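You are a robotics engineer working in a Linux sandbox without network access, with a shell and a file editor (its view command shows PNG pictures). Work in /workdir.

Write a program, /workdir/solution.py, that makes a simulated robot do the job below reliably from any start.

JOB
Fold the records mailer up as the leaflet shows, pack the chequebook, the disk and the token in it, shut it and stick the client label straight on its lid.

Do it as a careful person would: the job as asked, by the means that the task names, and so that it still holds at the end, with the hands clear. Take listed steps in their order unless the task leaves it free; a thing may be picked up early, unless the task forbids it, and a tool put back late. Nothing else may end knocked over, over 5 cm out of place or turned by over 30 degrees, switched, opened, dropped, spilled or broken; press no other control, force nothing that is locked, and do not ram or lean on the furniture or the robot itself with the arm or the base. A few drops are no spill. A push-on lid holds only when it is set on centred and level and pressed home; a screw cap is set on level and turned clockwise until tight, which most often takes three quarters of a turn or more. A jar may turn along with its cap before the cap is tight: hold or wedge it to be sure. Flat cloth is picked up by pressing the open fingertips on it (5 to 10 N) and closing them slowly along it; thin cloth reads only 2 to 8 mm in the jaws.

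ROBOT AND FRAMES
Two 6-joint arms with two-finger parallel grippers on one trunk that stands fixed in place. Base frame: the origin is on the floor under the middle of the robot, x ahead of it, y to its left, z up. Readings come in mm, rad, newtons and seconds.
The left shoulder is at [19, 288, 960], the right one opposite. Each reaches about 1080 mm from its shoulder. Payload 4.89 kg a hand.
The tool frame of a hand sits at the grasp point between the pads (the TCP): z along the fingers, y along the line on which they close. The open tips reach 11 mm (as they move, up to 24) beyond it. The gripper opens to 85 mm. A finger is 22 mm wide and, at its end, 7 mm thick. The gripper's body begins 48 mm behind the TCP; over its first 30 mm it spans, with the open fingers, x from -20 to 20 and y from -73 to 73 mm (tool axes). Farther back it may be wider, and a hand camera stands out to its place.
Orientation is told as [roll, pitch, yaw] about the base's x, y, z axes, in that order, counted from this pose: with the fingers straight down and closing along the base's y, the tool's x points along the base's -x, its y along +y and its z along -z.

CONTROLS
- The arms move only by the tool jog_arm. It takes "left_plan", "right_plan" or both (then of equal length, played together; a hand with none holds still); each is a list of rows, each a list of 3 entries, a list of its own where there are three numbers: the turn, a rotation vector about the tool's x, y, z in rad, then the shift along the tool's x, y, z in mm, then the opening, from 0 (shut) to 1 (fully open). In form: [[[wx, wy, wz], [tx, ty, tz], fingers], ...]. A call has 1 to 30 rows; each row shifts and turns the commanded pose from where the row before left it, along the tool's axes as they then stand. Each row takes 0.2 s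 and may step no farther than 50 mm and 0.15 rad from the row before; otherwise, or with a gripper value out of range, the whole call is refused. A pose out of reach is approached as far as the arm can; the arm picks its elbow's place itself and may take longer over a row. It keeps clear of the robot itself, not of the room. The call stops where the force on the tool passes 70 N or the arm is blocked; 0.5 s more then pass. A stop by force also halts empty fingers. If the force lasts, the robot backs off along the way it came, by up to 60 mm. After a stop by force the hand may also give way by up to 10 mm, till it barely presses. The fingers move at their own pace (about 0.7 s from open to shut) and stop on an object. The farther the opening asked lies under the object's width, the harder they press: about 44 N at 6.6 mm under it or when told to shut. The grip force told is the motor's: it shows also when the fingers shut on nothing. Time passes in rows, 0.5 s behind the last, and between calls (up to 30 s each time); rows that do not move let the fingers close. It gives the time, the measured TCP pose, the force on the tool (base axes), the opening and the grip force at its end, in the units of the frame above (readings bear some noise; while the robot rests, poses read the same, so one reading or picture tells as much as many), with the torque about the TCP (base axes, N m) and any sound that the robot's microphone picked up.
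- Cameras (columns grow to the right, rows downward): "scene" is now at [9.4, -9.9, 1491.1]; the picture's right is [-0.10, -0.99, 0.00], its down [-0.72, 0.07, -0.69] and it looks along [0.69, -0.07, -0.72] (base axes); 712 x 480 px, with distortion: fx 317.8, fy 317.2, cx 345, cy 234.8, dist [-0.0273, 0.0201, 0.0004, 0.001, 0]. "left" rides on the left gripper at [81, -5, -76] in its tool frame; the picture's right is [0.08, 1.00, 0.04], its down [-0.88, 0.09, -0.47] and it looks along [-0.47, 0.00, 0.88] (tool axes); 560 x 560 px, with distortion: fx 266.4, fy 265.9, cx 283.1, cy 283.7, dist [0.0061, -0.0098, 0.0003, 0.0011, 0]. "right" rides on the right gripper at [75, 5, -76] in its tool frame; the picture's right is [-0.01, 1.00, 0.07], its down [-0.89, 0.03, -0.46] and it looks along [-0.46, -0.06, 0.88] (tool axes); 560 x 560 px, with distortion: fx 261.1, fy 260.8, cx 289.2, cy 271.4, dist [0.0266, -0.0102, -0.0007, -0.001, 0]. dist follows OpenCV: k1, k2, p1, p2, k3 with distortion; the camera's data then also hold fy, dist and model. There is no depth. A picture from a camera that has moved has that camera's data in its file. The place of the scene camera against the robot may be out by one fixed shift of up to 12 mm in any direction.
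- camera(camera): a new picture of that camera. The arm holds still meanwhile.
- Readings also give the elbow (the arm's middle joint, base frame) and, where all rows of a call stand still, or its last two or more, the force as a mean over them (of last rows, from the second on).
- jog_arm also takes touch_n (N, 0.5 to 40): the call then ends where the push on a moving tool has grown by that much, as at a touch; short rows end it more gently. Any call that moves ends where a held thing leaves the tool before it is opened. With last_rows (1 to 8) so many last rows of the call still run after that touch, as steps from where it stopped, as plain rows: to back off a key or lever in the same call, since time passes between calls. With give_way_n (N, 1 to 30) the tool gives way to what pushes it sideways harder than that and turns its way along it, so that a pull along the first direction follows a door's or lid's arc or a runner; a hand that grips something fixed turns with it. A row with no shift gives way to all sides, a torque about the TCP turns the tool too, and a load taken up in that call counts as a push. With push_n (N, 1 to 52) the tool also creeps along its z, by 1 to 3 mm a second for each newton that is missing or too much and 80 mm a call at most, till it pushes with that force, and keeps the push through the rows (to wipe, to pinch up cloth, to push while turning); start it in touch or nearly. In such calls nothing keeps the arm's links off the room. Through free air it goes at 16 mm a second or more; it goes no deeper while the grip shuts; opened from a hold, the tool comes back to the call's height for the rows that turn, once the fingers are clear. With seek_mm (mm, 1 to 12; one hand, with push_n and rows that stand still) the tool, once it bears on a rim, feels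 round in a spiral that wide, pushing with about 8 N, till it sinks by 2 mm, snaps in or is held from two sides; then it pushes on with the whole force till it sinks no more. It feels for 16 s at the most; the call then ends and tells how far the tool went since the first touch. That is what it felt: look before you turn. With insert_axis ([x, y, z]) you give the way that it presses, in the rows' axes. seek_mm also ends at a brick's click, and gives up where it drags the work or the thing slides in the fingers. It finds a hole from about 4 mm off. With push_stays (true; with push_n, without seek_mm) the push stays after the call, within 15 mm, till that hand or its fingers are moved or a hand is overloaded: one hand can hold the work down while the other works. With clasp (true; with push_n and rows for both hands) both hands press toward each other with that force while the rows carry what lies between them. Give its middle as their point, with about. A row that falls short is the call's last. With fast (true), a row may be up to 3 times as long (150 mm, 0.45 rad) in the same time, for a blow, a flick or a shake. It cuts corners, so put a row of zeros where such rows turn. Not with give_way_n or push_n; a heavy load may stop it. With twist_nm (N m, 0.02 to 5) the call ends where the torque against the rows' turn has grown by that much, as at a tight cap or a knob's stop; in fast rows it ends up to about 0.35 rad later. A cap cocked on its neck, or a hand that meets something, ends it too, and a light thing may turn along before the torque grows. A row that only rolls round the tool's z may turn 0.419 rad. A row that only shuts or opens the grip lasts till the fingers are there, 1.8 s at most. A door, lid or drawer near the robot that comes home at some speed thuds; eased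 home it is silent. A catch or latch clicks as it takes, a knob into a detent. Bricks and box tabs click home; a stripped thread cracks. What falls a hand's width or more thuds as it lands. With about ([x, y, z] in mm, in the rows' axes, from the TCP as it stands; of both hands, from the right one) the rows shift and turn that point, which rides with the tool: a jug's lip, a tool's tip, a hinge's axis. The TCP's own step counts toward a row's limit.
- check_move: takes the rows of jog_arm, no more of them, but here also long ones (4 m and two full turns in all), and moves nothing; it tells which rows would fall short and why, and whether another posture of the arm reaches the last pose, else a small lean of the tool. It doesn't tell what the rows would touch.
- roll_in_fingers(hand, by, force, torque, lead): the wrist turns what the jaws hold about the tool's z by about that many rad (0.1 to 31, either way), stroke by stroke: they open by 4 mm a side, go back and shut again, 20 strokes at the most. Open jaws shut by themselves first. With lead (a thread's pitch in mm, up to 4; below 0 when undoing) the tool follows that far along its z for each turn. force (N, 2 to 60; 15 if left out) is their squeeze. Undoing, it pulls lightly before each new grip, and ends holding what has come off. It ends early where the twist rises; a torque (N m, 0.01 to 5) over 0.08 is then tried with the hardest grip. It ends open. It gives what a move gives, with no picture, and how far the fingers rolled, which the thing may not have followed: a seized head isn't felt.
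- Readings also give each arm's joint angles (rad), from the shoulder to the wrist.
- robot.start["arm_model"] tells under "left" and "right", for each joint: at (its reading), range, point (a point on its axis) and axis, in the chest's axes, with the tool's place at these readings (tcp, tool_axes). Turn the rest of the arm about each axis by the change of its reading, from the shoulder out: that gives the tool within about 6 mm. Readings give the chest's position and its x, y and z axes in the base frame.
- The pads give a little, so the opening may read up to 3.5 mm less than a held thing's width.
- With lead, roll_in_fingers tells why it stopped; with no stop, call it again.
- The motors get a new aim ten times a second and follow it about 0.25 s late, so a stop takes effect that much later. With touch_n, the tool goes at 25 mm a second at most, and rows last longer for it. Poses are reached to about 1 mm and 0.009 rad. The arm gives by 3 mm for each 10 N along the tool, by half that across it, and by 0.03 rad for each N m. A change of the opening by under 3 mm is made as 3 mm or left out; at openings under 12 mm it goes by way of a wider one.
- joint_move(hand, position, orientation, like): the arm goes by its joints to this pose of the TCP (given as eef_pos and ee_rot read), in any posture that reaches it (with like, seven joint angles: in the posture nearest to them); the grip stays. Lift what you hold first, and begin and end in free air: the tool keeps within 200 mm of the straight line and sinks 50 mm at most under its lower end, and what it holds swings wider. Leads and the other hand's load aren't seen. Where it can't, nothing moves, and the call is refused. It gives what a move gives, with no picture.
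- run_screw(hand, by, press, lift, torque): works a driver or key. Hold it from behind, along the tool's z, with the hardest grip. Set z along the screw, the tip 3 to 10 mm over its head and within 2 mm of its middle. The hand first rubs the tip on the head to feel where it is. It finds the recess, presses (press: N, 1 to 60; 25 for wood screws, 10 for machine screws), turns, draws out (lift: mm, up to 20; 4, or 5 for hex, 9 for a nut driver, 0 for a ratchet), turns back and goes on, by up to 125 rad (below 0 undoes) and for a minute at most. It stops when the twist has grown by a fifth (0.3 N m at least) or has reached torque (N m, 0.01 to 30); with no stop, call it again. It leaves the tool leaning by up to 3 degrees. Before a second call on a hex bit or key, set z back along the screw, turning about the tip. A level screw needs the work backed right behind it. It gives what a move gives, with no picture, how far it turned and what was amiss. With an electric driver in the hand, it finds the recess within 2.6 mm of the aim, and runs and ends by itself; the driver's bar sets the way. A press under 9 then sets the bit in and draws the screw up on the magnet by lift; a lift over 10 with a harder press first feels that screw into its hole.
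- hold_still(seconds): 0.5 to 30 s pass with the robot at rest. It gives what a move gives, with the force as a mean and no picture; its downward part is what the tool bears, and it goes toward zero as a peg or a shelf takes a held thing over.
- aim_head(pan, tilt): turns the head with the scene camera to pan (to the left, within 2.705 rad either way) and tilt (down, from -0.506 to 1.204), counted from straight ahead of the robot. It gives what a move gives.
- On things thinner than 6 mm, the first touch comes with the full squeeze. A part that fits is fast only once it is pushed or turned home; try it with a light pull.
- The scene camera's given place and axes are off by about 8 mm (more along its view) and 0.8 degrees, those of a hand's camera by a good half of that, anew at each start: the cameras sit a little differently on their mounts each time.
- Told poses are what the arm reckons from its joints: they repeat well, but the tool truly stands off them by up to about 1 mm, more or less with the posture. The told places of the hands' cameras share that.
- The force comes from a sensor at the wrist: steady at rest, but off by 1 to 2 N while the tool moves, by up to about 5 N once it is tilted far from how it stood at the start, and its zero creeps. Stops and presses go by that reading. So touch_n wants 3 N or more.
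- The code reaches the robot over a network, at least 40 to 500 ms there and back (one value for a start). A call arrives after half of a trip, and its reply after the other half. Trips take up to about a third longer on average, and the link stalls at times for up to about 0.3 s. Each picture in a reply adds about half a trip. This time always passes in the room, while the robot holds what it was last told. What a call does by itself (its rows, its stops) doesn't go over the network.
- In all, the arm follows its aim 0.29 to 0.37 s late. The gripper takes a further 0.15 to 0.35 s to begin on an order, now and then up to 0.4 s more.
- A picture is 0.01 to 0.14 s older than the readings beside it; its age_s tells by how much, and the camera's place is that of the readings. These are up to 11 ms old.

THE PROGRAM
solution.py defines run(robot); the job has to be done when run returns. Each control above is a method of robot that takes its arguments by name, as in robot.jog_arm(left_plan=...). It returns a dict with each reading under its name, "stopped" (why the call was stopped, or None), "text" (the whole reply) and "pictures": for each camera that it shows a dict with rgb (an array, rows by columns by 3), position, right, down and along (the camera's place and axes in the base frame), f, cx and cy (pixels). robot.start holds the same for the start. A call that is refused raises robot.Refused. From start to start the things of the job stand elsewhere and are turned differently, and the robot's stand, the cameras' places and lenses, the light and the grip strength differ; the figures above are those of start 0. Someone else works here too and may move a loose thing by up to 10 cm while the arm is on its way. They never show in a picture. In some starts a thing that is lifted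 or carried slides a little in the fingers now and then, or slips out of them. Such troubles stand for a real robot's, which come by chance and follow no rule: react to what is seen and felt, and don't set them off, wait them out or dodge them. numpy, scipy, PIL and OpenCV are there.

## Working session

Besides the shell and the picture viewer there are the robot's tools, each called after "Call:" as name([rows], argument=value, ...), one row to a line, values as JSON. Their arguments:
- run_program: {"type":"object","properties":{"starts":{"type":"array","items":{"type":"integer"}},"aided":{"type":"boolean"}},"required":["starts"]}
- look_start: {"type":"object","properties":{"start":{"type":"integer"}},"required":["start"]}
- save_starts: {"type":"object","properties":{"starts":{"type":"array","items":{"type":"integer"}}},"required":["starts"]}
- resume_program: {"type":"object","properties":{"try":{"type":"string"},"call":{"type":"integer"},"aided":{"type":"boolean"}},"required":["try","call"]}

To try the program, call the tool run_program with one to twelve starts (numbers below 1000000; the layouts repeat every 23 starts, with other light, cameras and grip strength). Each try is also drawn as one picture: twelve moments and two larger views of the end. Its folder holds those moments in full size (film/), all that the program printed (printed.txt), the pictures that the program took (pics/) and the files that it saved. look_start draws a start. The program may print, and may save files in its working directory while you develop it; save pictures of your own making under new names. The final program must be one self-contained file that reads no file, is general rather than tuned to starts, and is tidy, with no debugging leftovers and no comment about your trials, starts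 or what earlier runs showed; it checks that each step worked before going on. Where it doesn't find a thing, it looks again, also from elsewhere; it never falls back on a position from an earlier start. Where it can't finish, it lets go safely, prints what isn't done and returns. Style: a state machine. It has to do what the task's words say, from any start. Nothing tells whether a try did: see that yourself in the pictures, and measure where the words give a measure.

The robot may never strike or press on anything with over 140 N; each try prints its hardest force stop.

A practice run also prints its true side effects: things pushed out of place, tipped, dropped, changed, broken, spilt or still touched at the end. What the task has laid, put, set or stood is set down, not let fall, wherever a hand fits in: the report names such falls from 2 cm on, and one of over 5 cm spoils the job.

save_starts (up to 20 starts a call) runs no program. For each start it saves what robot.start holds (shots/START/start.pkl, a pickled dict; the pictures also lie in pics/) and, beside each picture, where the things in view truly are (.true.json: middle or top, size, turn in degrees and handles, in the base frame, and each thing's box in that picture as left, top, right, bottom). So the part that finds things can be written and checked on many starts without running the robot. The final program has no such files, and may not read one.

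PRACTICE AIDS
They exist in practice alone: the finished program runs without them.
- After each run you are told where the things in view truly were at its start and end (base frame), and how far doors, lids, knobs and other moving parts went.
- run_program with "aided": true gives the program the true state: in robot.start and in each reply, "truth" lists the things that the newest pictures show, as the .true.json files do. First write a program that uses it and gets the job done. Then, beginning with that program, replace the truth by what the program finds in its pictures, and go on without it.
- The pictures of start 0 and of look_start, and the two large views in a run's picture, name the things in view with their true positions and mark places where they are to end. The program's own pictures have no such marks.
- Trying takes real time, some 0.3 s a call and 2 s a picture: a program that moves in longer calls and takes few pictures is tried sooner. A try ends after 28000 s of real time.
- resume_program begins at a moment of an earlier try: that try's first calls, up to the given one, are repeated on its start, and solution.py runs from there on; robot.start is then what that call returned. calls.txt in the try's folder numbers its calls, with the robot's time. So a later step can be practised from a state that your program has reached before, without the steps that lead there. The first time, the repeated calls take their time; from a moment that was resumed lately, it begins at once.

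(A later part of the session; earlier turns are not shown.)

Call:
run_program(starts=[12,1,22,3], aided=true)

```text
start 12: the program ran to its end; ended at 31 s after 18 calls; force stops 0; side effects: none; picture: runs/013_start12/film.png
truly, at the start (base frame, mm): records mailer middle [778.0, -176.0, 736.0], turned -36.0 degrees; chequebook middle [682.0, 89.0, 743.0], turned -70.0 degrees; records mailer inside top [780.0, -173.0, 738.0], turned -36.0 degrees; disk middle [529.0, 32.0, 743.0], turned -143.0 degrees; token middle [751.0, 164.0, 743.0], turned 28.0 degrees; client label middle [1051.0, -231.0, 805.0], turned -42.0 degrees; records mailer front wall middle [723.0, -251.0, 736.0], turned to 0.0 degrees (shut 90.0, open 0.0); records mailer left front ear middle [632.0, -183.0, 736.0], turned to -0.0 degrees (shut 90.0, open 0.0); records mailer right front ear middle [816.0, -317.0, 736.0], turned to -0.0 degrees (shut 90.0, open 0.0); records mailer left outer wall middle [677.0, -102.0, 736.0], turned to 0.0 degrees (shut 90.0, open 0.0); records mailer right outer wall middle [879.0, -250.0, 736.0], turned to 0.0 degrees (shut 90.0, open 0.0); records mailer left wall top middle [646.0, -80.0, 736.0], turned to -0.0 degrees (shut 90.0, open 0.0); records mailer right wall top middle [910.0, -272.0, 736.0], turned to -0.0 degrees (shut 90.0, open 0.0); records mailer left inner wall middle [616.0, -58.0, 736.0], turned to -0.0 degrees (shut 90.0, open 0.0); records mailer back wall middle [833.0, -100.0, 736.0], turned to -0.0 degrees (shut 90.0, open 0.0); blue desk pad middle [838.0, -101.0, 733.0], turned -42.0 degrees
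truly, at the end (base frame, mm): records mailer middle [750.0, -144.0, 736.0], turned -47.0 degrees; chequebook middle [682.0, 89.0, 743.0], turned -70.0 degrees; records mailer inside top [753.0, -141.0, 738.0], turned -47.0 degrees; disk middle [529.0, 32.0, 743.0], turned -143.0 degrees; token middle [751.0, 164.0, 743.0], turned 28.0 degrees; client label middle [1051.0, -231.0, 805.0], turned -42.0 degrees; records mailer left outer wall middle [665.0, -52.0, 736.0], turned to 0.0 degrees (shut 90.0, open 0.0); records mailer left back ear middle [740.0, 2.0, 736.0], turned to 0.0 degrees (shut 90.0, open 0.0); records mailer left wall top middle [639.0, -24.0, 736.0], turned to 0.0 degrees (shut 90.0, open 0.0); records mailer back wall middle [819.0, -80.0, 736.0], turned to -0.0 degrees (shut 90.0, open 0.0); records mailer left front ear middle [605.0, -123.0, 736.0], turned to 0.0 degrees (shut 90.0, open 0.0); records mailer left inner wall middle [614.0, 3.0, 736.0], turned to -0.0 degrees (shut 90.0, open 0.0); blue desk pad middle [838.0, -101.0, 733.0], turned -42.0 degrees; records mailer front wall middle [681.0, -207.0, 736.0], turned to 0.0 degrees (shut 90.0, open 0.0); records mailer left lid wing middle [815.0, 59.0, 736.0], turned to 0.0 degrees (shut 90.0, open 0.0); records mailer lid middle [886.0, -18.0, 736.0], turned to 0.0 degrees (shut 90.0, open 0.0)
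truly, parts that move: records mailer front wall turns from 90 (shut) to 0 (open) degrees: 0 at the start, 0 to 0 on the way, 0 at the end; records mailer left front ear turns from 90 (shut) to 0 (open) degrees: -0 at the start, -0 to -0 on the way, 0 at the end; records mailer right front ear turns from 90 (shut) to 0 (open) degrees: -0 at the start, -0 to -0 on the way, -0 at the end; records mailer left outer wall turns from 90 (shut) to 0 (open) degrees: 0 at the start, 0 to 0 on the way, 0 at the end; records mailer right outer wall turns from 90 (shut) to 0 (open) degrees: 0 at the start, 0 to 0 on the way, -0 at the end; records mailer left wall top turns from 90 (shut) to 0 (open) degrees: -0 at the start, -0 to -0 on the way, 0 at the end; records mailer right wall top turns from 90 (shut) to 0 (open) degrees: -0 at the start, -0 to -0 on the way, -0 at the end; records mailer left inner wall turns from 90 (shut) to 0 (open) degrees: -0 at the start, -0 to -0 on the way, -0 at the end
3 view r [-10.   49.2 219.4] F [-1.1 -0.  -1.5] g 85.3   M[778, -176, 736] y-36 t0 
7 view r [ -0.3   0.3 119.2] F [ 0.4  0.1 -0.1] g 85.3   M[778, -176, 736] y-36 t0 
12 view r [-70.2  19.9  89.8] F [-0.9 -0.4 -0.9] g 85.3   M[778, -176, 736] y-36 t0 
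17 touch r [-62.1  -0.3   2.8] F [-1.1 -0.5 -0.2] g 60.5 row 4 (right hand): the force on the tool changed by as muc  M[778, -176, 736] y-36 t0 
18 press r [-62.2  -0.2   2.7] F [-1.3 -0.9  3.2] g 60.5   M[778, -176, 736] y-36 t0 
19 drag r [-67.7   0.3   2.6] F [ 1.8 -1.   4.4] g 60.9   M[778, -176, 736] y-36 t0 
21 drag r [-75.8   0.3   1.1] F [ 0.8 -0.1  1. ] g 60.5   M[776, -175, 736] y-36 t0 
22 drag r [-82.4   0.2   1.2] F [ 1.7 -0.8  2.1] g 60.5   M[771, -172, 736] y-37 t0 
24 drag r [-113.    -0.     1.3] F [ 1.7 -0.5  2.3] g 60.5   M[745, -153, 736] y-37 t0 
27 turn r [-109.7   24.3    2. ] F [-1.6 -3.3  3.9] g 61.2   M[743, -149, 736] y-46 t0 
30 side r [-102.9   43.4    2.4] F [-3.1 -3.2  4.7] g 61.5   M[750, -144, 736] y-47 t0 
31 up r [-102.2   43.6   80.3] F [-1.1 -0.3 -1.4] g 60.5   M[750, -144, 736] y-47 t0 
wall 54.89613461494446

start 1: the program ran to its end; ended at 25 s after 18 calls; force stops 0; side effects: none; picture: runs/013_start1/film.png
truly, at the start (base frame, mm): records mailer middle [809.0, -531.0, 746.0], turned -46.0 degrees; chequebook middle [828.0, -116.0, 752.0], turned -53.0 degrees; records mailer inside top [811.0, -528.0, 747.0], turned -46.0 degrees; disk middle [632.0, -71.0, 751.0], turned -55.0 degrees; token middle [723.0, -212.0, 752.0], turned 56.0 degrees; client label middle [1049.0, -563.0, 815.0], turned -48.0 degrees; records mailer left front ear middle [663.0, -513.0, 746.0], turned to -0.0 degrees (shut 90.0, open 0.0); records mailer left inner wall middle [669.0, -386.0, 746.0], turned to -0.0 degrees (shut 90.0, open 0.0); records mailer left wall top middle [695.0, -413.0, 746.0], turned to -0.0 degrees (shut 90.0, open 0.0); records mailer left outer wall middle [721.0, -440.0, 746.0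], turned to -0.0 degrees (shut 90.0, open 0.0)
truly, at the end (base frame, mm): records mailer middle [782.0, -497.0, 746.0], turned -54.0 degrees; chequebook middle [828.0, -116.0, 752.0], turned -53.0 degrees; records mailer inside top [785.0, -495.0, 747.0], turned -54.0 degrees; disk middle [632.0, -71.0, 751.0], turned -55.0 degrees; token middle [723.0, -212.0, 752.0], turned 56.0 degrees; client label middle [1049.0, -563.0, 815.0], turned -48.0 degrees; records mailer left outer wall middle [709.0, -395.0, 746.0], turned to 0.0 degrees (shut 90.0, open 0.0); records mailer left back ear middle [791.0, -351.0, 746.0], turned to 0.0 degrees (shut 90.0, open 0.0); blue desk pad middle [850.0, -412.0, 742.0], turned -48.0 degrees; records mailer left wall top middle [687.0, -364.0, 746.0], turned to 0.0 degrees (shut 90.0, open 0.0); records mailer back wall middle [858.0, -443.0, 746.0], turned to -0.0 degrees (shut 90.0, open 0.0); records mailer left inner wall middle [665.0, -334.0, 746.0], turned to 0.0 degrees (shut 90.0, open 0.0); records mailer left front ear middle [641.0, -458.0, 746.0], turned to 0.0 degrees (shut 90.0, open 0.0); records mailer front wall middle [706.0, -552.0, 746.0], turned to 0.0 degrees (shut 90.0, open 0.0); records mailer left lid wing middle [872.0, -304.0, 746.0], turned to 0.0 degrees (shut 90.0, open 0.0); records mailer lid middle [933.0, -390.0, 746.0], turned to 0.0 degrees (shut 90.0, open 0.0)
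truly, parts that move: records mailer left front ear turns from 90 (shut) to 0 (open) degrees: -0 at the start, -0 to -0 on the way, 0 at the end; records mailer left inner wall turns from 90 (shut) to 0 (open) degrees: -0 at the start, -0 to -0 on the way, 0 at the end; records mailer left wall top turns from 90 (shut) to 0 (open) degrees: -0 at the start, -0 to -0 on the way, 0 at the end; records mailer left outer wall turns from 90 (shut) to 0 (open) degrees: -0 at the start, -0 to -0 on the way, 0 at the end; records mailer back wall turns from 90 (shut) to 0 (open) degrees: -0 at the start, -0 to -0 on the way, -0 at the end; records mailer left back ear turns from 90 (shut) to 0 (open) degrees: 0 at the start, 0 to 0 on the way, 0 at the end; records mailer lid turns from 90 (shut) to 0 (open) degrees: -0 at the start, -0 to -0 on the way, 0 at the end; records mailer right back ear turns from 90 (shut) to 0 (open) degrees: 0 at the start, 0 to 0 on the way, 0 at the end
3 view r [-10.8  50.1 219.4] F [-0.1 -0.1  0.4] g 85.1   M[809, -531, 746] y-46 t0 
6 view r [  0.1  -0.3 120.6] F [-0.5  1.1  1.4] g 85.1   M[809, -531, 746] y-46 t0 
10 view r [-70.3  20.   90.4] F [0.5 0.2 0. ] g 85.1   M[809, -531, 746] y-46 t0 
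14 touch r [-61.9  -0.3   3.1] F [-0.2  0.1  2. ] g 59.9 row 4 (right hand): the force on the tool changed by as muc  M[809, -531, 746] y-46 t0 
15 press r [-61.9  -0.1   2.9] F [-0.6 -0.3  4.6] g 60.5   M[809, -531, 746] y-46 t0 
16 drag r [-67.8  -0.4   2.8] F [4.7 0.9 6.2] g 60.5   M[808, -531, 746] y-46 t0 
17 drag r [-75.3   0.1   1.2] F [2.4 0.2 2.6] g 60.5   M[808, -530, 746] y-46 t0 
18 drag r [-81.9  -0.6   1.6] F [3.2 0.7 4.1] g 60.5   M[803, -526, 746] y-46 t0 
20 drag r [-111.4   -0.6    1.9] F [4.6 0.2 5.6] g 60.5   M[780, -505, 746] y-48 t0 
22 turn r [-108.6   23.2    2.9] F [-0.3 -5.7  7. ] g 60.8   M[781, -498, 746] y-54 t0 
24 side r [-102.6   43.     2.7] F [-1.6 -4.7  5.4] g 60.5   M[782, -497, 746] y-54 t0 
25 up r [-101.7   43.5   80.6] F [-0.3  0.3 -0.1] g 60.5   M[782, -497, 746] y-54 t0 
wall 43.86545777320862

start 22: the program ran to its end; ended at 22 s after 18 calls; force stops 0; side effects: none; picture: runs/013_start22/film.png
truly, at the start (base frame, mm): records mailer middle [826.0, -272.0, 735.0], turned -1.0 degrees; chequebook middle [483.0, -172.0, 741.0], turned 61.0 degrees; records mailer inside top [826.0, -268.0, 736.0], turned -1.0 degrees; disk middle [523.0, -37.0, 742.0], turned 0.0 degrees; token middle [627.0, -10.0, 741.0], turned 77.0 degrees; client label middle [1079.0, -157.0, 804.0], turned -4.0 degrees; records mailer left inner wall middle [625.0, -270.0, 735.0], turned to -0.0 degrees (shut 90.0, open 0.0); records mailer left front ear middle [711.0, -363.0, 735.0], turned to -0.0 degrees (shut 90.0, open 0.0); records mailer left wall top middle [663.0, -271.0, 735.0], turned to -0.0 degrees (shut 90.0, open 0.0); records mailer left lid wing middle [723.0, -86.0, 735.0], turned to 0.0 degrees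 (shut 90.0, open 0.0); records mailer left outer wall middle [701.0, -271.0, 735.0], turned to 0.0 degrees (shut 90.0, open 0.0); mailer leaflet middle [848.0, 191.0, 862.0], turned -8.0 degrees; records mailer tuck flap middle [829.0, 1.0, 735.0], turned to -0.0 degrees (shut 90.0, open 0.0); records mailer left back ear middle [713.0, -179.0, 735.0], turned to 0.0 degrees (shut 90.0, open 0.0); records mailer front wall middle [825.0, -365.0, 735.0], turned to 0.0 degrees (shut 90.0, open 0.0); records mailer lid middle [828.0, -87.0, 735.0], turned to -0.0 degrees (shut 90.0, open 0.0)
truly, at the end (base frame, mm): records mailer middle [788.0, -257.0, 735.0], turned -14.0 degrees; chequebook middle [483.0, -172.0, 741.0], turned 61.0 degrees; records mailer inside top [789.0, -253.0, 736.0], turned -14.0 degrees; disk middle [523.0, -37.0, 742.0], turned 0.0 degrees; token middle [627.0, -10.0, 741.0], turned 77.0 degrees; client label middle [1079.0, -157.0, 804.0], turned -4.0 degrees; records mailer left outer wall middle [666.0, -228.0, 735.0], turned to 0.0 degrees (shut 90.0, open 0.0); records mailer left back ear middle [699.0, -141.0, 735.0], turned to 0.0 degrees (shut 90.0, open 0.0); records mailer left wall top middle [630.0, -219.0, 735.0], turned to 0.0 degrees (shut 90.0, open 0.0); records mailer back wall middle [810.0, -166.0, 735.0], turned to -0.0 degrees (shut 90.0, open 0.0); records mailer left front ear middle [656.0, -320.0, 735.0], turned to 0.0 degrees (shut 90.0, open 0.0); records mailer left inner wall middle [593.0, -210.0, 735.0], turned to 0.0 degrees (shut 90.0, open 0.0); blue desk pad middle [832.0, -185.0, 731.0], turned -4.0 degrees; records mailer front wall middle [767.0, -348.0, 735.0], turned to 0.0 degrees (shut 90.0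, open 0.0); records mailer left lid wing middle [730.0, -52.0, 735.0], turned to 0.0 degrees (shut 90.0, open 0.0); records mailer lid middle [832.0, -77.0, 735.0], turned to -0.0 degrees (shut 90.0, open 0.0)
truly, parts that move: records mailer left inner wall turns from 90 (shut) to 0 (open) degrees: -0 at the start, -0 to -0 on the way, 0 at the end; records mailer left front ear turns from 90 (shut) to 0 (open) degrees: -0 at the start, -0 to -0 on the way, 0 at the end; records mailer left wall top turns from 90 (shut) to 0 (open) degrees: -0 at the start, -0 to -0 on the way, 0 at the end; records mailer left lid wing turns from 90 (shut) to 0 (open) degrees: 0 at the start, 0 to 0 on the way, 0 at the end; records mailer left outer wall turns from 90 (shut) to 0 (open) degrees: 0 at the start, 0 to 0 on the way, 0 at the end; records mailer tuck flap turns from 90 (shut) to 0 (open) degrees: -0 at the start, -0 to -0 on the way, -0 at the end; records mailer left back ear turns from 90 (shut) to 0 (open) degrees: 0 at the start, 0 to 0 on the way, 0 at the end; records mailer front wall turns from 90 (shut) to 0 (open) degrees: 0 at the start, 0 to 0 on the way, 0 at the end
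2 view r [-10.3  50.  219.6] F [-0.6  1.2 -1. ] g 85.2   M[826, -272, 735] y-1 t0 
5 view r [ -0.4   0.4 120.1] F [ 0.6 -0.2 -0.2] g 85.2   M[826, -272, 735] y-1 t0 
9 view r [-70.5  19.7  90. ] F [ 0.2  0.9 -0.8] g 85.2   M[826, -272, 735] y-1 t0 
12 touch r [-61.5  -0.    2.8] F [-0.   1.7 -0.4] g 60.4 row 4 (right hand): the force on the tool changed by as muc  M[826, -272, 735] y-1 t0 
13 press r [-61.5   0.    2.6] F [-0.9  1.7  2.9] g 60.4   M[826, -272, 735] y-1 t0 
14 drag r [-67.5  -0.2   2.4] F [3.2 1.  3. ] g 60.4   M[823, -273, 735] y-1 t0 
15 drag r [-74.9  -0.3   2.3] F [2.4 1.3 4.5] g 60.4   M[819, -273, 735] y-1 t0 
16 drag r [-81.7  -0.1   2.4] F [2.9 1.3 3.6] g 60.4   M[814, -274, 735] y-2 t0 
18 drag r [-112.4    0.2    1.2] F [1.9 0.6 1.3] g 60.4   M[788, -273, 735] y-2 t0 
20 turn r [-108.9   24.3    1.8] F [-0.1 -0.4  2.3] g 60.4   M[783, -270, 735] y-12 t0 
21 side r [-102.4   42.9    2.3] F [-1.1 -2.9  4.9] g 60.8   M[788, -257, 735] y-14 t0 
22 up r [-102.3   43.9   80.3] F [-0.   1.9 -1.1] g 60.4   M[788, -257, 735] y-14 t0 
wall 39.84667086601257

start 3: the program ran to its end; ended at 24 s after 18 calls; force stops 0; side effects: none; picture: runs/013_start3/film.png
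truly, at the start (base frame, mm): records mailer middle [806.0, -287.0, 750.0], turned -48.0 degrees; chequebook middle [573.0, -12.0, 756.0], turned -35.0 degrees; records mailer inside top [809.0, -285.0, 751.0], turned -48.0 degrees; disk middle [827.0, 7.0, 757.0], turned -19.0 degrees; token middle [719.0, 108.0, 756.0], turned -41.0 degrees; client label middle [1079.0, -349.0, 819.0], turned -42.0 degrees; records mailer left front ear middle [661.0, -264.0, 750.0], turned to -0.0 degrees (shut 90.0, open 0.0); records mailer front wall middle [736.0, -349.0, 750.0], turned to 0.0 degrees (shut 90.0, open 0.0); records mailer left inner wall middle [672.0, -137.0, 750.0], turned to -0.0 degrees (shut 90.0, open 0.0); records mailer right front ear middle [812.0, -434.0, 750.0], turned to -0.0 degrees (shut 90.0, open 0.0); records mailer left wall top middle [697.0, -165.0, 750.0], turned to -0.0 degrees (shut 90.0, open 0.0); records mailer left outer wall middle [722.0, -194.0, 750.0], turned to 0.0 degrees (shut 90.0, open 0.0); records mailer left back ear middle [799.0, -141.0, 750.0], turned to 0.0 degrees (shut 90.0, open 0.0); records mailer left lid wing middle [874.0, -85.0, 750.0], turned to 0.0 degrees (shut 90.0, open 0.0); records mailer right outer wall middle [889.0, -381.0, 750.0], turned to 0.0 degrees (shut 90.0, open 0.0)
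truly, at the end (base frame, mm): records mailer middle [785.0, -252.0, 750.0], turned -68.0 degrees; chequebook middle [573.0, -12.0, 756.0], turned -35.0 degrees; records mailer inside top [789.0, -251.0, 751.0], turned -68.0 degrees; disk middle [826.0, 8.0, 757.0], turned -19.0 degrees; token middle [719.0, 108.0, 756.0], turned -41.0 degrees; client label middle [1079.0, -349.0, 819.0], turned -42.0 degrees; records mailer left outer wall middle [739.0, -136.0, 750.0], turned to 0.0 degrees (shut 90.0, open 0.0); records mailer left wall top middle [725.0, -101.0, 750.0], turned to 0.0 degrees (shut 90.0, open 0.0); records mailer left back ear middle [829.0, -113.0, 750.0], turned to 0.0 degrees (shut 90.0, open 0.0); records mailer left front ear middle [658.0, -181.0, 750.0], turned to 0.0 degrees (shut 90.0, open 0.0); blue desk pad middle [865.0, -221.0, 746.0], turned -42.0 degrees; records mailer back wall middle [872.0, -218.0, 750.0], turned to -0.0 degrees (shut 90.0, open 0.0); records mailer left inner wall middle [711.0, -66.0, 750.0], turned to -0.0 degrees (shut 90.0, open 0.0); records mailer front wall middle [699.0, -287.0, 750.0], turned to 0.0 degrees (shut 90.0, open 0.0); records mailer left lid wing middle [919.0, -86.0, 750.0], turned to 0.0 degrees (shut 90.0, open 0.0); records mailer lid middle [958.0, -184.0, 750.0], turned to -0.0 degrees (shut 90.0, open 0.0)
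truly, parts that move: records mailer left front ear turns from 90 (shut) to 0 (open) degrees: -0 at the start, -0 to -0 on the way, 0 at the end; records mailer front wall turns from 90 (shut) to 0 (open) degrees: 0 at the start, 0 to 0 on the way, 0 at the end; records mailer left inner wall turns from 90 (shut) to 0 (open) degrees: -0 at the start, -0 to -0 on the way, -0 at the end; records mailer right front ear turns from 90 (shut) to 0 (open) degrees: -0 at the start, -0 to -0 on the way, -0 at the end; records mailer left wall top turns from 90 (shut) to 0 (open) degrees: -0 at the start, -0 to -0 on the way, 0 at the end; records mailer left outer wall turns from 90 (shut) to 0 (open) degrees: 0 at the start, 0 to 0 on the way, 0 at the end; records mailer left back ear turns from 90 (shut) to 0 (open) degrees: 0 at the start, 0 to 0 on the way, 0 at the end; records mailer left lid wing turns from 90 (shut) to 0 (open) degrees: 0 at the start, 0 to 0 on the way, 0 at the end
2 view r [-10.5  49.7 220. ] F [ 2.1 -0.3  1.6] g 85.2   M[806, -287, 750] y-48 t0 
5 view r [ -0.3  -0.2 120.3] F [-0.2  0.2 -0.3] g 85.2   M[806, -287, 750] y-48 t0 
10 view r [-70.4  19.6  89.4] F [ 2.2 -0.4  1.5] g 85.2   M[806, -287, 750] y-48 t0 
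13 touch r [-61.9  -0.4   3.1] F [2.1 0.4 2.1] g 60.5 row 4 (right hand): the force on the tool changed by as muc  M[806, -287, 750] y-48 t0 
14 press r [-61.8  -0.3   2.8] F [ 1.6 -1.2  7.6] g 60.5   M[806, -287, 750] y-48 t0 
15 drag r [-67.7  -0.2   2.9] F [4.8 0.3 6.3] g 60.5   M[802, -284, 750] y-49 t0 
16 drag r [-74.7   0.4   2.8] F [ 4.9 -1.3  6.8] g 60.5   M[798, -280, 750] y-49 t0 
17 drag r [-81.9  -0.2   3. ] F [4.6 0.1 6.5] g 60.5   M[794, -275, 750] y-49 t0 
19 drag r [-113.1   -0.3    2.4] F [ 3.8 -0.3  4.7] g 60.5   M[774, -264, 750] y-55 t0 
21 turn r [-109.3   23.9    1.4] F [ 2.2 -1.7  5. ] g 60.5   M[771, -259, 750] y-66 t0 
22 side r [-103.1   42.8    1.6] F [ 1.6 -2.   5.4] g 60.5   M[785, -252, 750] y-68 t0 
24 up r [-102.4   43.3   80. ] F [ 2.7 -0.4  1.2] g 60.5   M[785, -252, 750] y-68 t0 
wall 42.96240735054016
```

```bash
cd /workdir && ls && ls dev runs && cat dev/lib1.py && cat dev/e7.py
```

```text
dev
pics
runs
shots
solution.py
start0
tmp
dev:
e1.py
e2.py
e3.py
e4.py
e5.py
e6.py
e7.py
kin.py
lib0.py
lib1.py
sheet.py
vis0.py

runs:
002_start0
004_start0
005_start12
006_start12
007_start12
008_start12
009_start12
010_start12
011_start12
012_start12
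013_start1
013_start12
013_start22
013_start3
import json
import numpy as np
import cv2
from scipy.spatial.transform import Rotation as Rot

np.set_printoptions(precision=1, suppress=True, linewidth=200)
DOWN = np.diag([-1.0, 1.0, -1.0])
HANDS = ('left', 'right')

def unit(v):
    v = np.asarray(v, float)
    return v / np.linalg.norm(v)
def pose(R, p):
    T = np.eye(4); T[:3, :3] = R; T[:3, 3] = p
    return T
def shift(*p): return pose(np.eye(3), p)
def rotv(v): return Rot.from_rotvec(np.asarray(v, float)).as_matrix()
def rz(deg): return rotv([0, 0, np.radians(deg)])
def rx(deg): return rotv([np.radians(deg), 0, 0])
def ry(deg): return rotv([0, np.radians(deg), 0])
def sind(a): return np.sin(np.radians(a))
def cosd(a): return np.cos(np.radians(a))
inv = np.linalg.inv
def axes(z, x):
    z = unit(z); x = np.asarray(x, float); x = unit(x - z * (x @ z))
    return np.column_stack([x, np.cross(z, x), z])
def tool(p, z, x, off=(0, 0, 24)):
    R = axes(z, x); return pose(R, np.array(p, float) - R @ np.array(off, float))
def blend(A, B, s):
    w = Rot.from_matrix(A[:3, :3].T @ B[:3, :3]).as_rotvec()
    return pose(A[:3, :3] @ rotv(w * s), A[:3, 3] + s * (B[:3, 3] - A[:3, 3]))
def apart(A, B):
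    return np.linalg.norm(A[:3, 3] - B[:3, 3]), Rot.from_matrix(A[:3, :3].T @ B[:3, :3]).magnitude()

SHORT = {'front wall': 'F', 'back wall': 'B', 'lid': 'Lid', 'tuck flap': 'Tk', 'left lid wing': 'LW', 'right lid wing': 'RW',
         'left front ear': 'LFe', 'right front ear': 'RFe', 'left back ear': 'LBe', 'right back ear': 'RBe',
         'left outer wall': 'LO', 'left wall top': 'LT', 'left inner wall': 'LI', 'right outer wall': 'RO', 'right wall top': 'RT', 'right inner wall': 'RI'}
def truth(r): return {t['name']: t for t in r.get('truth', [])}
def angles(r, only=None):
    d = truth(r)
    m = d.get('records mailer')
    o = '' if m is None else f"M{[int(c) for c in m['centre']]} y{m['yaw']:.0f} t{m['tilt']} "
    return o + ' '.join(f"{v}={d['records mailer ' + k]['now']:.0f}" for k, v in SHORT.items() if 'records mailer ' + k in d and (abs(d['records mailer ' + k]['now']) > 0.5 if only is None else v in only))
STD = ('time_s', 'left_', 'right_', 'chest', 'head', 'left joints', 'right joints', 'stopped')
def extra(r): return [l for l in r['text'].split('\n') if not l.startswith(STD)]

class Bot:
    def __init__(s, robot, M=None):
        s.r = robot; s.last = robot.start
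        if 'left_eef_pos' not in s.last: s.last = robot.hold_still(seconds=0.5)
        s.M = np.eye(4) if M is None else M
        s.grip = {h: float(np.clip(s.last[h + '_finger_gap'] / 85, 0, 1)) for h in HANDS}
        s.cmd = {h: s.T(h) for h in HANDS}
    def T(s, h):
        return pose(Rot.from_euler('xyz', s.last[h + '_ee_rot']).as_matrix() @ DOWN, s.last[h + '_eef_pos'])
    def at(s, h): return inv(s.M) @ s.cmd[h]
    def F(s, h): return s.M[:3, :3].T @ s.last[h + '_contact_force']
    def both(s, paths, mm=45, rad=0.14, still=0, g=None, **kw):
        if g: s.grip.update(g)
        seq = {h: [s.cmd[h]] for h in paths}
        for k in range(len(next(iter(paths.values())))):
            goal = {h: s.M @ paths[h][k] for h in paths}
            n = max(max(1, int(np.ceil(max(np.array(apart(seq[h][-1], goal[h])) / [mm, rad])))) for h in paths)
            for h in paths:
                A = seq[h][-1]; seq[h] += [blend(A, goal[h], i / n) for i in range(1, n + 1)]
        for h in paths: seq[h] += [seq[h][-1]] * still
        n = len(seq[h]) - 1
        for i in range(0, n, 30):
            plans = {}
            for h in paths:
                rows = []
                for A, B in zip(seq[h][i:i + 30], seq[h][i + 1:i + 31]):
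                    D = inv(A) @ B
                    rows.append([Rot.from_matrix(D[:3, :3]).as_rotvec().round(6).tolist(), D[:3, 3].round(4).tolist(), s.grip[h]])
                plans[h + '_plan'] = rows
            s.last = s.r.jog_arm(**plans, **kw)
            for h in paths: s.cmd[h] = seq[h][min(n, i + 30)]
            if s.last['stopped'] or 'push_n' in kw:
                for h in paths: s.cmd[h] = pose(s.cmd[h][:3, :3] if apart(s.cmd[h], s.T(h))[1] < 0.02 else s.T(h)[:3, :3], s.T(h)[:3, 3])
                if s.last['stopped']: break
        return s.last
    def path(s, h, Ts, g=None, **kw):
        return s.both({h: Ts}, g=None if g is None else {h: g}, **kw)
    def rel(s, h, d, **kw):
        return s.path(h, [shift(*d) @ s.at(h)], **kw)
    def log(s, tag, h, only=None):
        r = s.last
        print(f"{r['time_s']:.0f}", tag, h[0], (inv(s.M) @ s.T(h) @ [0, 0, 24, 1])[:3], 'F', s.F(h), 'g', r[h + '_finger_gap'], (r['stopped'] or '')[11:70], extra(r) or '', angles(r, only))
    def cam(s, *cs):
        for c in cs: r = s.r.camera(camera=c)
        return r

def tip_z(gap):
    return 23.8 - 0.9425 * (56.96 - np.sqrt(57.15 ** 2 - (gap / 2 - 4.93) ** 2))
LOCAL = {'left front ear': (-114, -92), 'front wall': (0, -93.1), 'left wall top': (-163.5, 0), 'left outer wall': (-125.4, 0), 'left inner wall': (-200.7, 0),
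         'right front ear': (114, -92), 'left lid wing': (-105, 185.6), 'right lid wing': (105, 185.6), 'left back ear': (-114, 92.2), 'right back ear': (114, 92.2),
         'right outer wall': (125.4, 0), 'back wall': (0, 93.7), 'tuck flap': (0, 273.7), 'lid': (0, 185.6), 'right wall top': (163.5, 0), 'right inner wall': (200.7, 0)}
def flat_truth(r):
    d = truth(r); m = d['records mailer']
    A = [(0, 0)]; B = [m['centre'][:2]]
    for k, v in LOCAL.items():
        t = d.get('records mailer ' + k)
        if t and abs(t['centre'][2] - m['centre'][2]) < 3: A.append(v); B.append(t['centre'][:2])
    A = np.array(A, float); B = np.array(B, float)
    a = (A - A.mean(0)) @ [1, 1j]; c = (B - B.mean(0)) @ [1, 1j]
    yaw = np.degrees(np.angle((c * a.conj()).sum())) if len(A) > 2 else m['yaw']
    z = (m['foot_top_z'][0] + m['centre'][2] - 1.5 + m['foot_top_z'][1] - 3) / 3
    return pose(rz(yaw), np.r_[B.mean(0) - rz(yaw)[:2, :2] @ A.mean(0), z])
import time, pickle
def run(robot):
    t0 = time.time()
    M = flat_truth(robot.start)
    b = Bot(robot, M); rec = []
    def snap(h):
        r = b.cam(h); rec.append((h, b.T(h), r['pictures'][h], r['truth']))
    for p, z, x in [((-10, 50, 220), (0.5, 0, -1), (-1, -0.3, 0)), ((0, 0, 120), (0.1, 0.45, -1), (0, -1, 0)), ((-70, 20, 90), (0.3, -0.2, -1), (-1, 0.8, 0))]:
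        b.path('right', [tool(p, z, x)], g=1); b.log('view', 'right'); snap('right')
    b.M = flat_truth({'truth': rec[0][3]})
    z = (sind(25), 0, -cosd(25)); off = (11, 0, tip_z(60))
    b.path('right', [tool((-74, 0, 8), z, (-1, 0, 0), off)], g=60 / 85)
    b.rel('right', [0, 0, -12], mm=3, touch_n=3); b.log('touch', 'right')
    b.rel('right', [0, 0, -2.5]); b.log('press', 'right')
    for i in range(3):
        b.rel('right', [-7, 0, 0], mm=4); b.log('drag', 'right')
    b.rel('right', [-30, 0, 0], mm=8); b.log('drag', 'right')
    snap('right')
    C = shift(-40, 0, 0)
    b.path('right', [C @ pose(rz(-20), [0, 0, 0]) @ inv(C) @ b.at('right')], rad=0.05); b.log('turn', 'right')
    snap('right')
    b.rel('right', rz(-20) @ [0, 20, 0], mm=8); b.log('side', 'right')
    b.rel('right', [0, 0, 80]); b.log('up', 'right')
    pickle.dump(rec, open('rec.pkl', 'wb'))
    print('wall', time.time() - t0)
```

```bash
cd /workdir && cat dev/kin.py dev/vis0.py dev/lib0.py dev/sheet.py; ls shots/0 shots/0/pics; cat shots/0/pics/000_scene.true.json | head -c 5000
```

```text
class Kin:
    """Forward and inverse kinematics of one arm from robot.start['arm_model']."""
    IDX = [0, 1, 3, 4, 5, 6]
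    def __init__(s, model, chest):
        s.at = np.array(model['at'])[s.IDX]
        s.rng = np.array(model['range'])[s.IDX]
        s.pt = np.array(model['point'])[s.IDX] + chest
        s.ax = np.array([unit(a) for a in np.array(model['axis'])[s.IDX]])
        s.T0 = pose(Rot.from_matrix(np.array(model['tool_axes']).T).as_matrix(), np.array(model['tcp']) + chest)
        s.K = np.array([np.cross(np.eye(3), a) for a in s.ax])
    def fk(s, q):
        R = np.eye(3); t = np.zeros(3); pts = []; axs = []
        for i in range(6):
            pts.append(R @ s.pt[i] + t); axs.append(R @ s.ax[i])
            d = q[i] - s.at[i]; K = s.K[i]
            Ri = np.eye(3) + np.sin(d) * K + (1 - np.cos(d)) * K @ K
            t = R @ (s.pt[i] - Ri @ s.pt[i]) + t; R = R @ Ri
        return pose(R, t) @ s.T0, np.array(pts), np.array(axs)
    def ik(s, T, q, iters=60):
        q = np.array(q, float)
        for _ in range(iters):
            F, pts, axs = s.fk(q)
            e = np.r_[(T[:3, 3] - F[:3, 3]) / 300, Rot.from_matrix(T[:3, :3] @ F[:3, :3].T).as_rotvec()]
            if np.abs(e).max() < 3e-4: break
            J = np.vstack([np.cross(axs, F[:3, 3] - pts).T / 300, axs.T])
            dq = np.linalg.solve(J.T @ J + 1e-3 * np.eye(6), J.T @ e)
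            q = np.clip(q + dq * min(1, 0.3 / np.abs(dq).max()), s.rng[:, 0], s.rng[:, 1])
        return q, np.abs(e).max() < 2e-3
def load_pic(path):
    p = json.load(open(path.replace('.png', '.json')))
    p['rgb'] = cv2.imread(path)[:, :, ::-1].copy()
    return p
def project(pic, P):
    P = np.asarray(P, float)
    R = Rot.from_matrix(np.column_stack([pic['right'], pic['down'], pic['along']])).as_matrix()
    c = (P - pic['position']) @ R
    z = np.maximum(c[..., 2], 1e-3)
    x, y = np.clip(c[..., 0] / z, -1.8, 1.8), np.clip(c[..., 1] / z, -1.8, 1.8)
    k1, k2, p1, p2, k3 = pic['dist']; r2 = x * x + y * y
    k = 1 + r2 * (k1 + r2 * (k2 + r2 * k3))
    return np.stack([pic['f'] * (x * k + 2 * p1 * x * y + p2 * (r2 + 2 * x * x)) + pic['cx'],
                     pic['fy'] * (y * k + p1 * (r2 + 2 * y * y) + 2 * p2 * x * y) + pic['cy']], -1)
def rectify(pic, M, xr, yr, step):
    X, Y = np.meshgrid(np.arange(xr[0], xr[1], step), np.arange(yr[1], yr[0], -step))
    uv = project(pic, np.stack([X, Y, 0 * X], -1) @ M[:3, :3].T + M[:3, 3]).astype(np.float32)
    return cv2.remap(pic['rgb'], uv[..., 0], uv[..., 1], cv2.INTER_CUBIC)
import json
import numpy as np
import cv2
from scipy.spatial.transform import Rotation as Rot

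np.set_printoptions(precision=1, suppress=True, linewidth=200)
DOWN = np.diag([-1.0, 1.0, -1.0])

def unit(v):
    v = np.asarray(v, float)
    return v / np.linalg.norm(v)

def pose(R, p):
    T = np.eye(4); T[:3, :3] = R; T[:3, 3] = p
    return T

def rotv(v):
    return Rot.from_rotvec(np.asarray(v, float)).as_matrix()

def rz(deg): return rotv([0, 0, np.radians(deg)])
def rx(deg): return rotv([np.radians(deg), 0, 0])
def ry(deg): return rotv([0, np.radians(deg), 0])

def axes(z, x):
    z = unit(z); x = np.asarray(x, float); x = unit(x - z * (x @ z))
    return np.column_stack([x, np.cross(z, x), z])

def blend(A, B, s):
    w = Rot.from_matrix(A[:3, :3].T @ B[:3, :3]).as_rotvec()
    return pose(A[:3, :3] @ rotv(w * s), A[:3, 3] + s * (B[:3, 3] - A[:3, 3]))

def apart(A, B):
    return np.linalg.norm(A[:3, 3] - B[:3, 3]), Rot.from_matrix(A[:3, :3].T @ B[:3, :3]).magnitude()

class Bot:
    def __init__(s, robot):
        s.r = robot; s.last = robot.start
        s.grip = {h: min(1.0, robot.start[h + '_finger_gap'] / 85) for h in ('left', 'right')}
    def T(s, h):
        return pose(Rot.from_euler('xyz', s.last[h + '_ee_rot']).as_matrix() @ DOWN, s.last[h + '_eef_pos'])
    def rows(s, A, B, g, mm=45, rad=0.14):
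        d, a = apart(A, B)
        n = max(1, int(np.ceil(max(d / mm, a / rad))))
        out = []; P = A
        for i in range(1, n + 1):
            Q = blend(A, B, i / n); D = np.linalg.inv(P) @ Q
            out.append([Rot.from_matrix(D[:3, :3]).as_rotvec().tolist(), D[:3, 3].tolist(), g]); P = Q
        return out
    def go(s, h, B, g=None, mm=45, rad=0.14, **kw):
        if g is not None: s.grip[h] = g
        rows = s.rows(s.T(h), B, s.grip[h], mm, rad)
        for i in range(0, len(rows), 30):
            s.last = s.r.jog_arm(**{h + '_plan': rows[i:i + 30]}, **kw)
            if s.last['stopped']: break
        print(h, 'go', B[:3, 3], 'err', np.round(apart(s.T(h), B), 3).tolist(), s.last['stopped'], s.last[h + '_contact_force'], s.last[h + '_joint angles'], list(s.last.get('pictures', {})))
        return s.last
    def cam_in_tool(s, h):
        p = s.r.start['pictures'][h]
        T0 = pose(Rot.from_euler('xyz', s.r.start[h + '_ee_rot']).as_matrix() @ DOWN, s.r.start[h + '_eef_pos'])
        return np.linalg.inv(T0) @ pose(np.column_stack([p['right'], p['down'], p['along']]), p['position'])
    def view(s, h, eye, at, down):
        z = unit(np.array(at, float) - eye); y = np.array(down, float); y = unit(y - z * (y @ z))
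        C = pose(np.column_stack([np.cross(y, z), y, z]), eye)
        T = C @ np.linalg.inv(s.cam_in_tool(h))
        T[:3, :3] = Rot.from_matrix(T[:3, :3]).as_matrix()
        return T
    def path(s, h, Ts, g=None, mm=45, rad=0.14, start=None, **kw):
        if g is not None: s.grip[h] = g
        rows = []; A = s.T(h) if start is None else start
        for B in Ts:
            rows += s.rows(A, B, s.grip[h], mm, rad); A = B
        for i in range(0, len(rows), 30):
            s.last = s.r.jog_arm(**{h + '_plan': rows[i:i + 30]}, **kw)
            if s.last['stopped']: break
        return s.last
    def rel(s, h, d, n=1, still=0, **kw):
        t = s.T(h)[:3, :3].T @ np.array(d, float) / n
        s.last = s.r.jog_arm(**{h + '_plan': [[[0, 0, 0], t.tolist(), s.grip[h]]] * n + [[[0, 0, 0], [0, 0, 0], s.grip[h]]] * still}, **kw)
        return s.last

SHORT = {'front wall': 'F', 'back wall': 'B', 'lid': 'Lid', 'tuck flap': 'Tk', 'left lid wing': 'LW', 'right lid wing': 'RW',
         'left front ear': 'LFe', 'right front ear': 'RFe', 'left back ear': 'LBe', 'right back ear': 'RBe',
         'left outer wall': 'LO', 'left wall top': 'LT', 'left inner wall': 'LI', 'right outer wall': 'RO', 'right wall top': 'RT', 'right inner wall': 'RI'}
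def angles(r):
    d = {t['name']: t for t in r.get('truth', [])}
    m = d.get('records mailer')
    o = '' if m is None else f"M{m['centre']} y{m['yaw']} t{m['tilt']} "
    return o + ' '.join(f"{v}={d['records mailer ' + k]['now']:.0f}" for k, v in SHORT.items() if 'records mailer ' + k in d)
STD = ('time_s', 'left_', 'right_', 'chest', 'head', 'left joints', 'right joints')
def extra(r):
    return [l for l in r['text'].split('\n') if not l.startswith(STD + ('stopped',))]
import sys
from PIL import Image, ImageDraw
# usage: sheet.py out cols scale rot files...
out, cols, scale, rot = sys.argv[1], int(sys.argv[2]), float(sys.argv[3]), int(sys.argv[4])
fs = sys.argv[5:]
ims = [Image.open(f).convert('RGB').rotate(rot) for f in fs]
ims = [i.resize((int(i.width*scale), int(i.height*scale)), Image.LANCZOS) for i in ims]
w = max(i.width for i in ims); h = max(i.height for i in ims)
W = Image.new('RGB', (w*cols, h*((len(ims)+cols-1)//cols)))
for k, (i, f) in enumerate(zip(ims, fs)):
    d = ImageDraw.Draw(i); n = f.split('/')[-1][:-4]; d.rectangle([0, 0, 7*len(n), 12], fill='black'); d.text((1, 0), n, fill='yellow')
    W.paste(i, (w*(k % cols), h*(k//cols)))
W.save(out)
shots/0:
pics
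start.pkl

shots/0/pics:
000_left.json
000_left.png
000_left.true.json
000_right.json
000_right.png
000_right.true.json
000_scene.json
000_scene.png
000_scene.true.json
{"time_s": 0.0, "things": [{"name": "records mailer", "centre": [799.0, -316.0, 738.0], "size": [181.0, 118.0, 3.0], "yaw": -46.0, "tilt": 0, "foot_top_z": [737.0, 740.0], "box": [380, 197, 436, 240]}, {"name": "chequebook", "centre": [737.0, -42.0, 744.0], "size": [92.0, 53.0, 15.0], "yaw": 91.0, "tilt": 0, "foot_top_z": [737.0, 752.0], "box": [317, 226, 346, 242]}, {"name": "records mailer inside", "top": [802.0, -313.0, 740.0], "size": [137.0, 91.0], "yaw": -46.0}, {"name": "disk", "centre": [522.0, -40.0, 743.0], "size": [82.0, 50.0, 15.0], "yaw": 8.0, "tilt": 3, "foot_top_z": [733.0, 753.0], "box": [324, 275, 348, 306]}, {"name": "token", "centre": [807.0, 28.0, 745.0], "size": [70.0, 42.0, 16.0], "yaw": 142.0, "tilt": 0, "foot_top_z": [737.0, 753.0], "box": [298, 211, 320, 231]}, {"name": "client label", "centre": [1080.0, -372.0, 807.0], "size": [60.0, 80.0, 0.0], "yaw": -40.0, "tilt": 0, "foot_top_z": [807.0, 808.0], "box": [395, 149, 420, 162]}, {"name": "records mailer left front ear", "centre": [654.0, -298.0, 738.0], "handles": [[643.0, -281.0, 738.0]], "moves": "turns", "axis": [0.72, 0.7, 0.0], "pivot": [671.0, -318.0, 738.0], "now": -0.0, "shut_open": [90.0, 0.0], "box": [402, 240, 428, 257]}, {"name": "records mailer front wall", "centre": [733.0, -380.0, 738.0], "moves": "turns", "axis": [-0.7, 0.72, 0.0], "pivot": [757.0, -357.0, 738.0], "now": 0.0, "shut_open": [90.0, 0.0], "box": [409, 211, 453, 250]}, {"name": "records mailer left wall top", "centre": [686.0, -198.0, 738.0], "moves": "turns", "axis": [0.72, 0.7, 0.0], "pivot": [688.0, -201.0, 738.0], "now": -0.0, "shut_open": [90.0, 0.0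], "box": [367, 235, 396, 253]}, {"name": "records mailer left outer wall", "centre": [712.0, -225.0, 738.0], "moves": "turns", "axis": [0.72, 0.7, 0.0], "pivot": [736.0, -250.0, 738.0], "now": -0.0, "shut_open": [90.0, 0.0], "box": [367, 223, 408, 253]}, {"name": "records mailer left inner wall", "centre": [660.0, -172.0, 738.0], "handles": [[642.0, -153.0, 738.0]], "moves": "turns", "axis": [0.72, 0.7, 0.0], "pivot": [684.0, -196.0, 738.0], "now": -0.0, "shut_open": [90.0, 0.0], "box": [354, 236, 395, 266]}, {"name": "records mailer right front ear", "centre": [813.0, -461.0, 738.0], "handles": [[830.0, -474.0, 738.0]], "moves": "turns", "axis": [-0.72, -0.7, 0.0], "pivot": [793.0, -444.0, 738.0], "now": -0.0, "shut_open": [90.0, 0.0], "box": [437, 205, 457, 220]}]}
```

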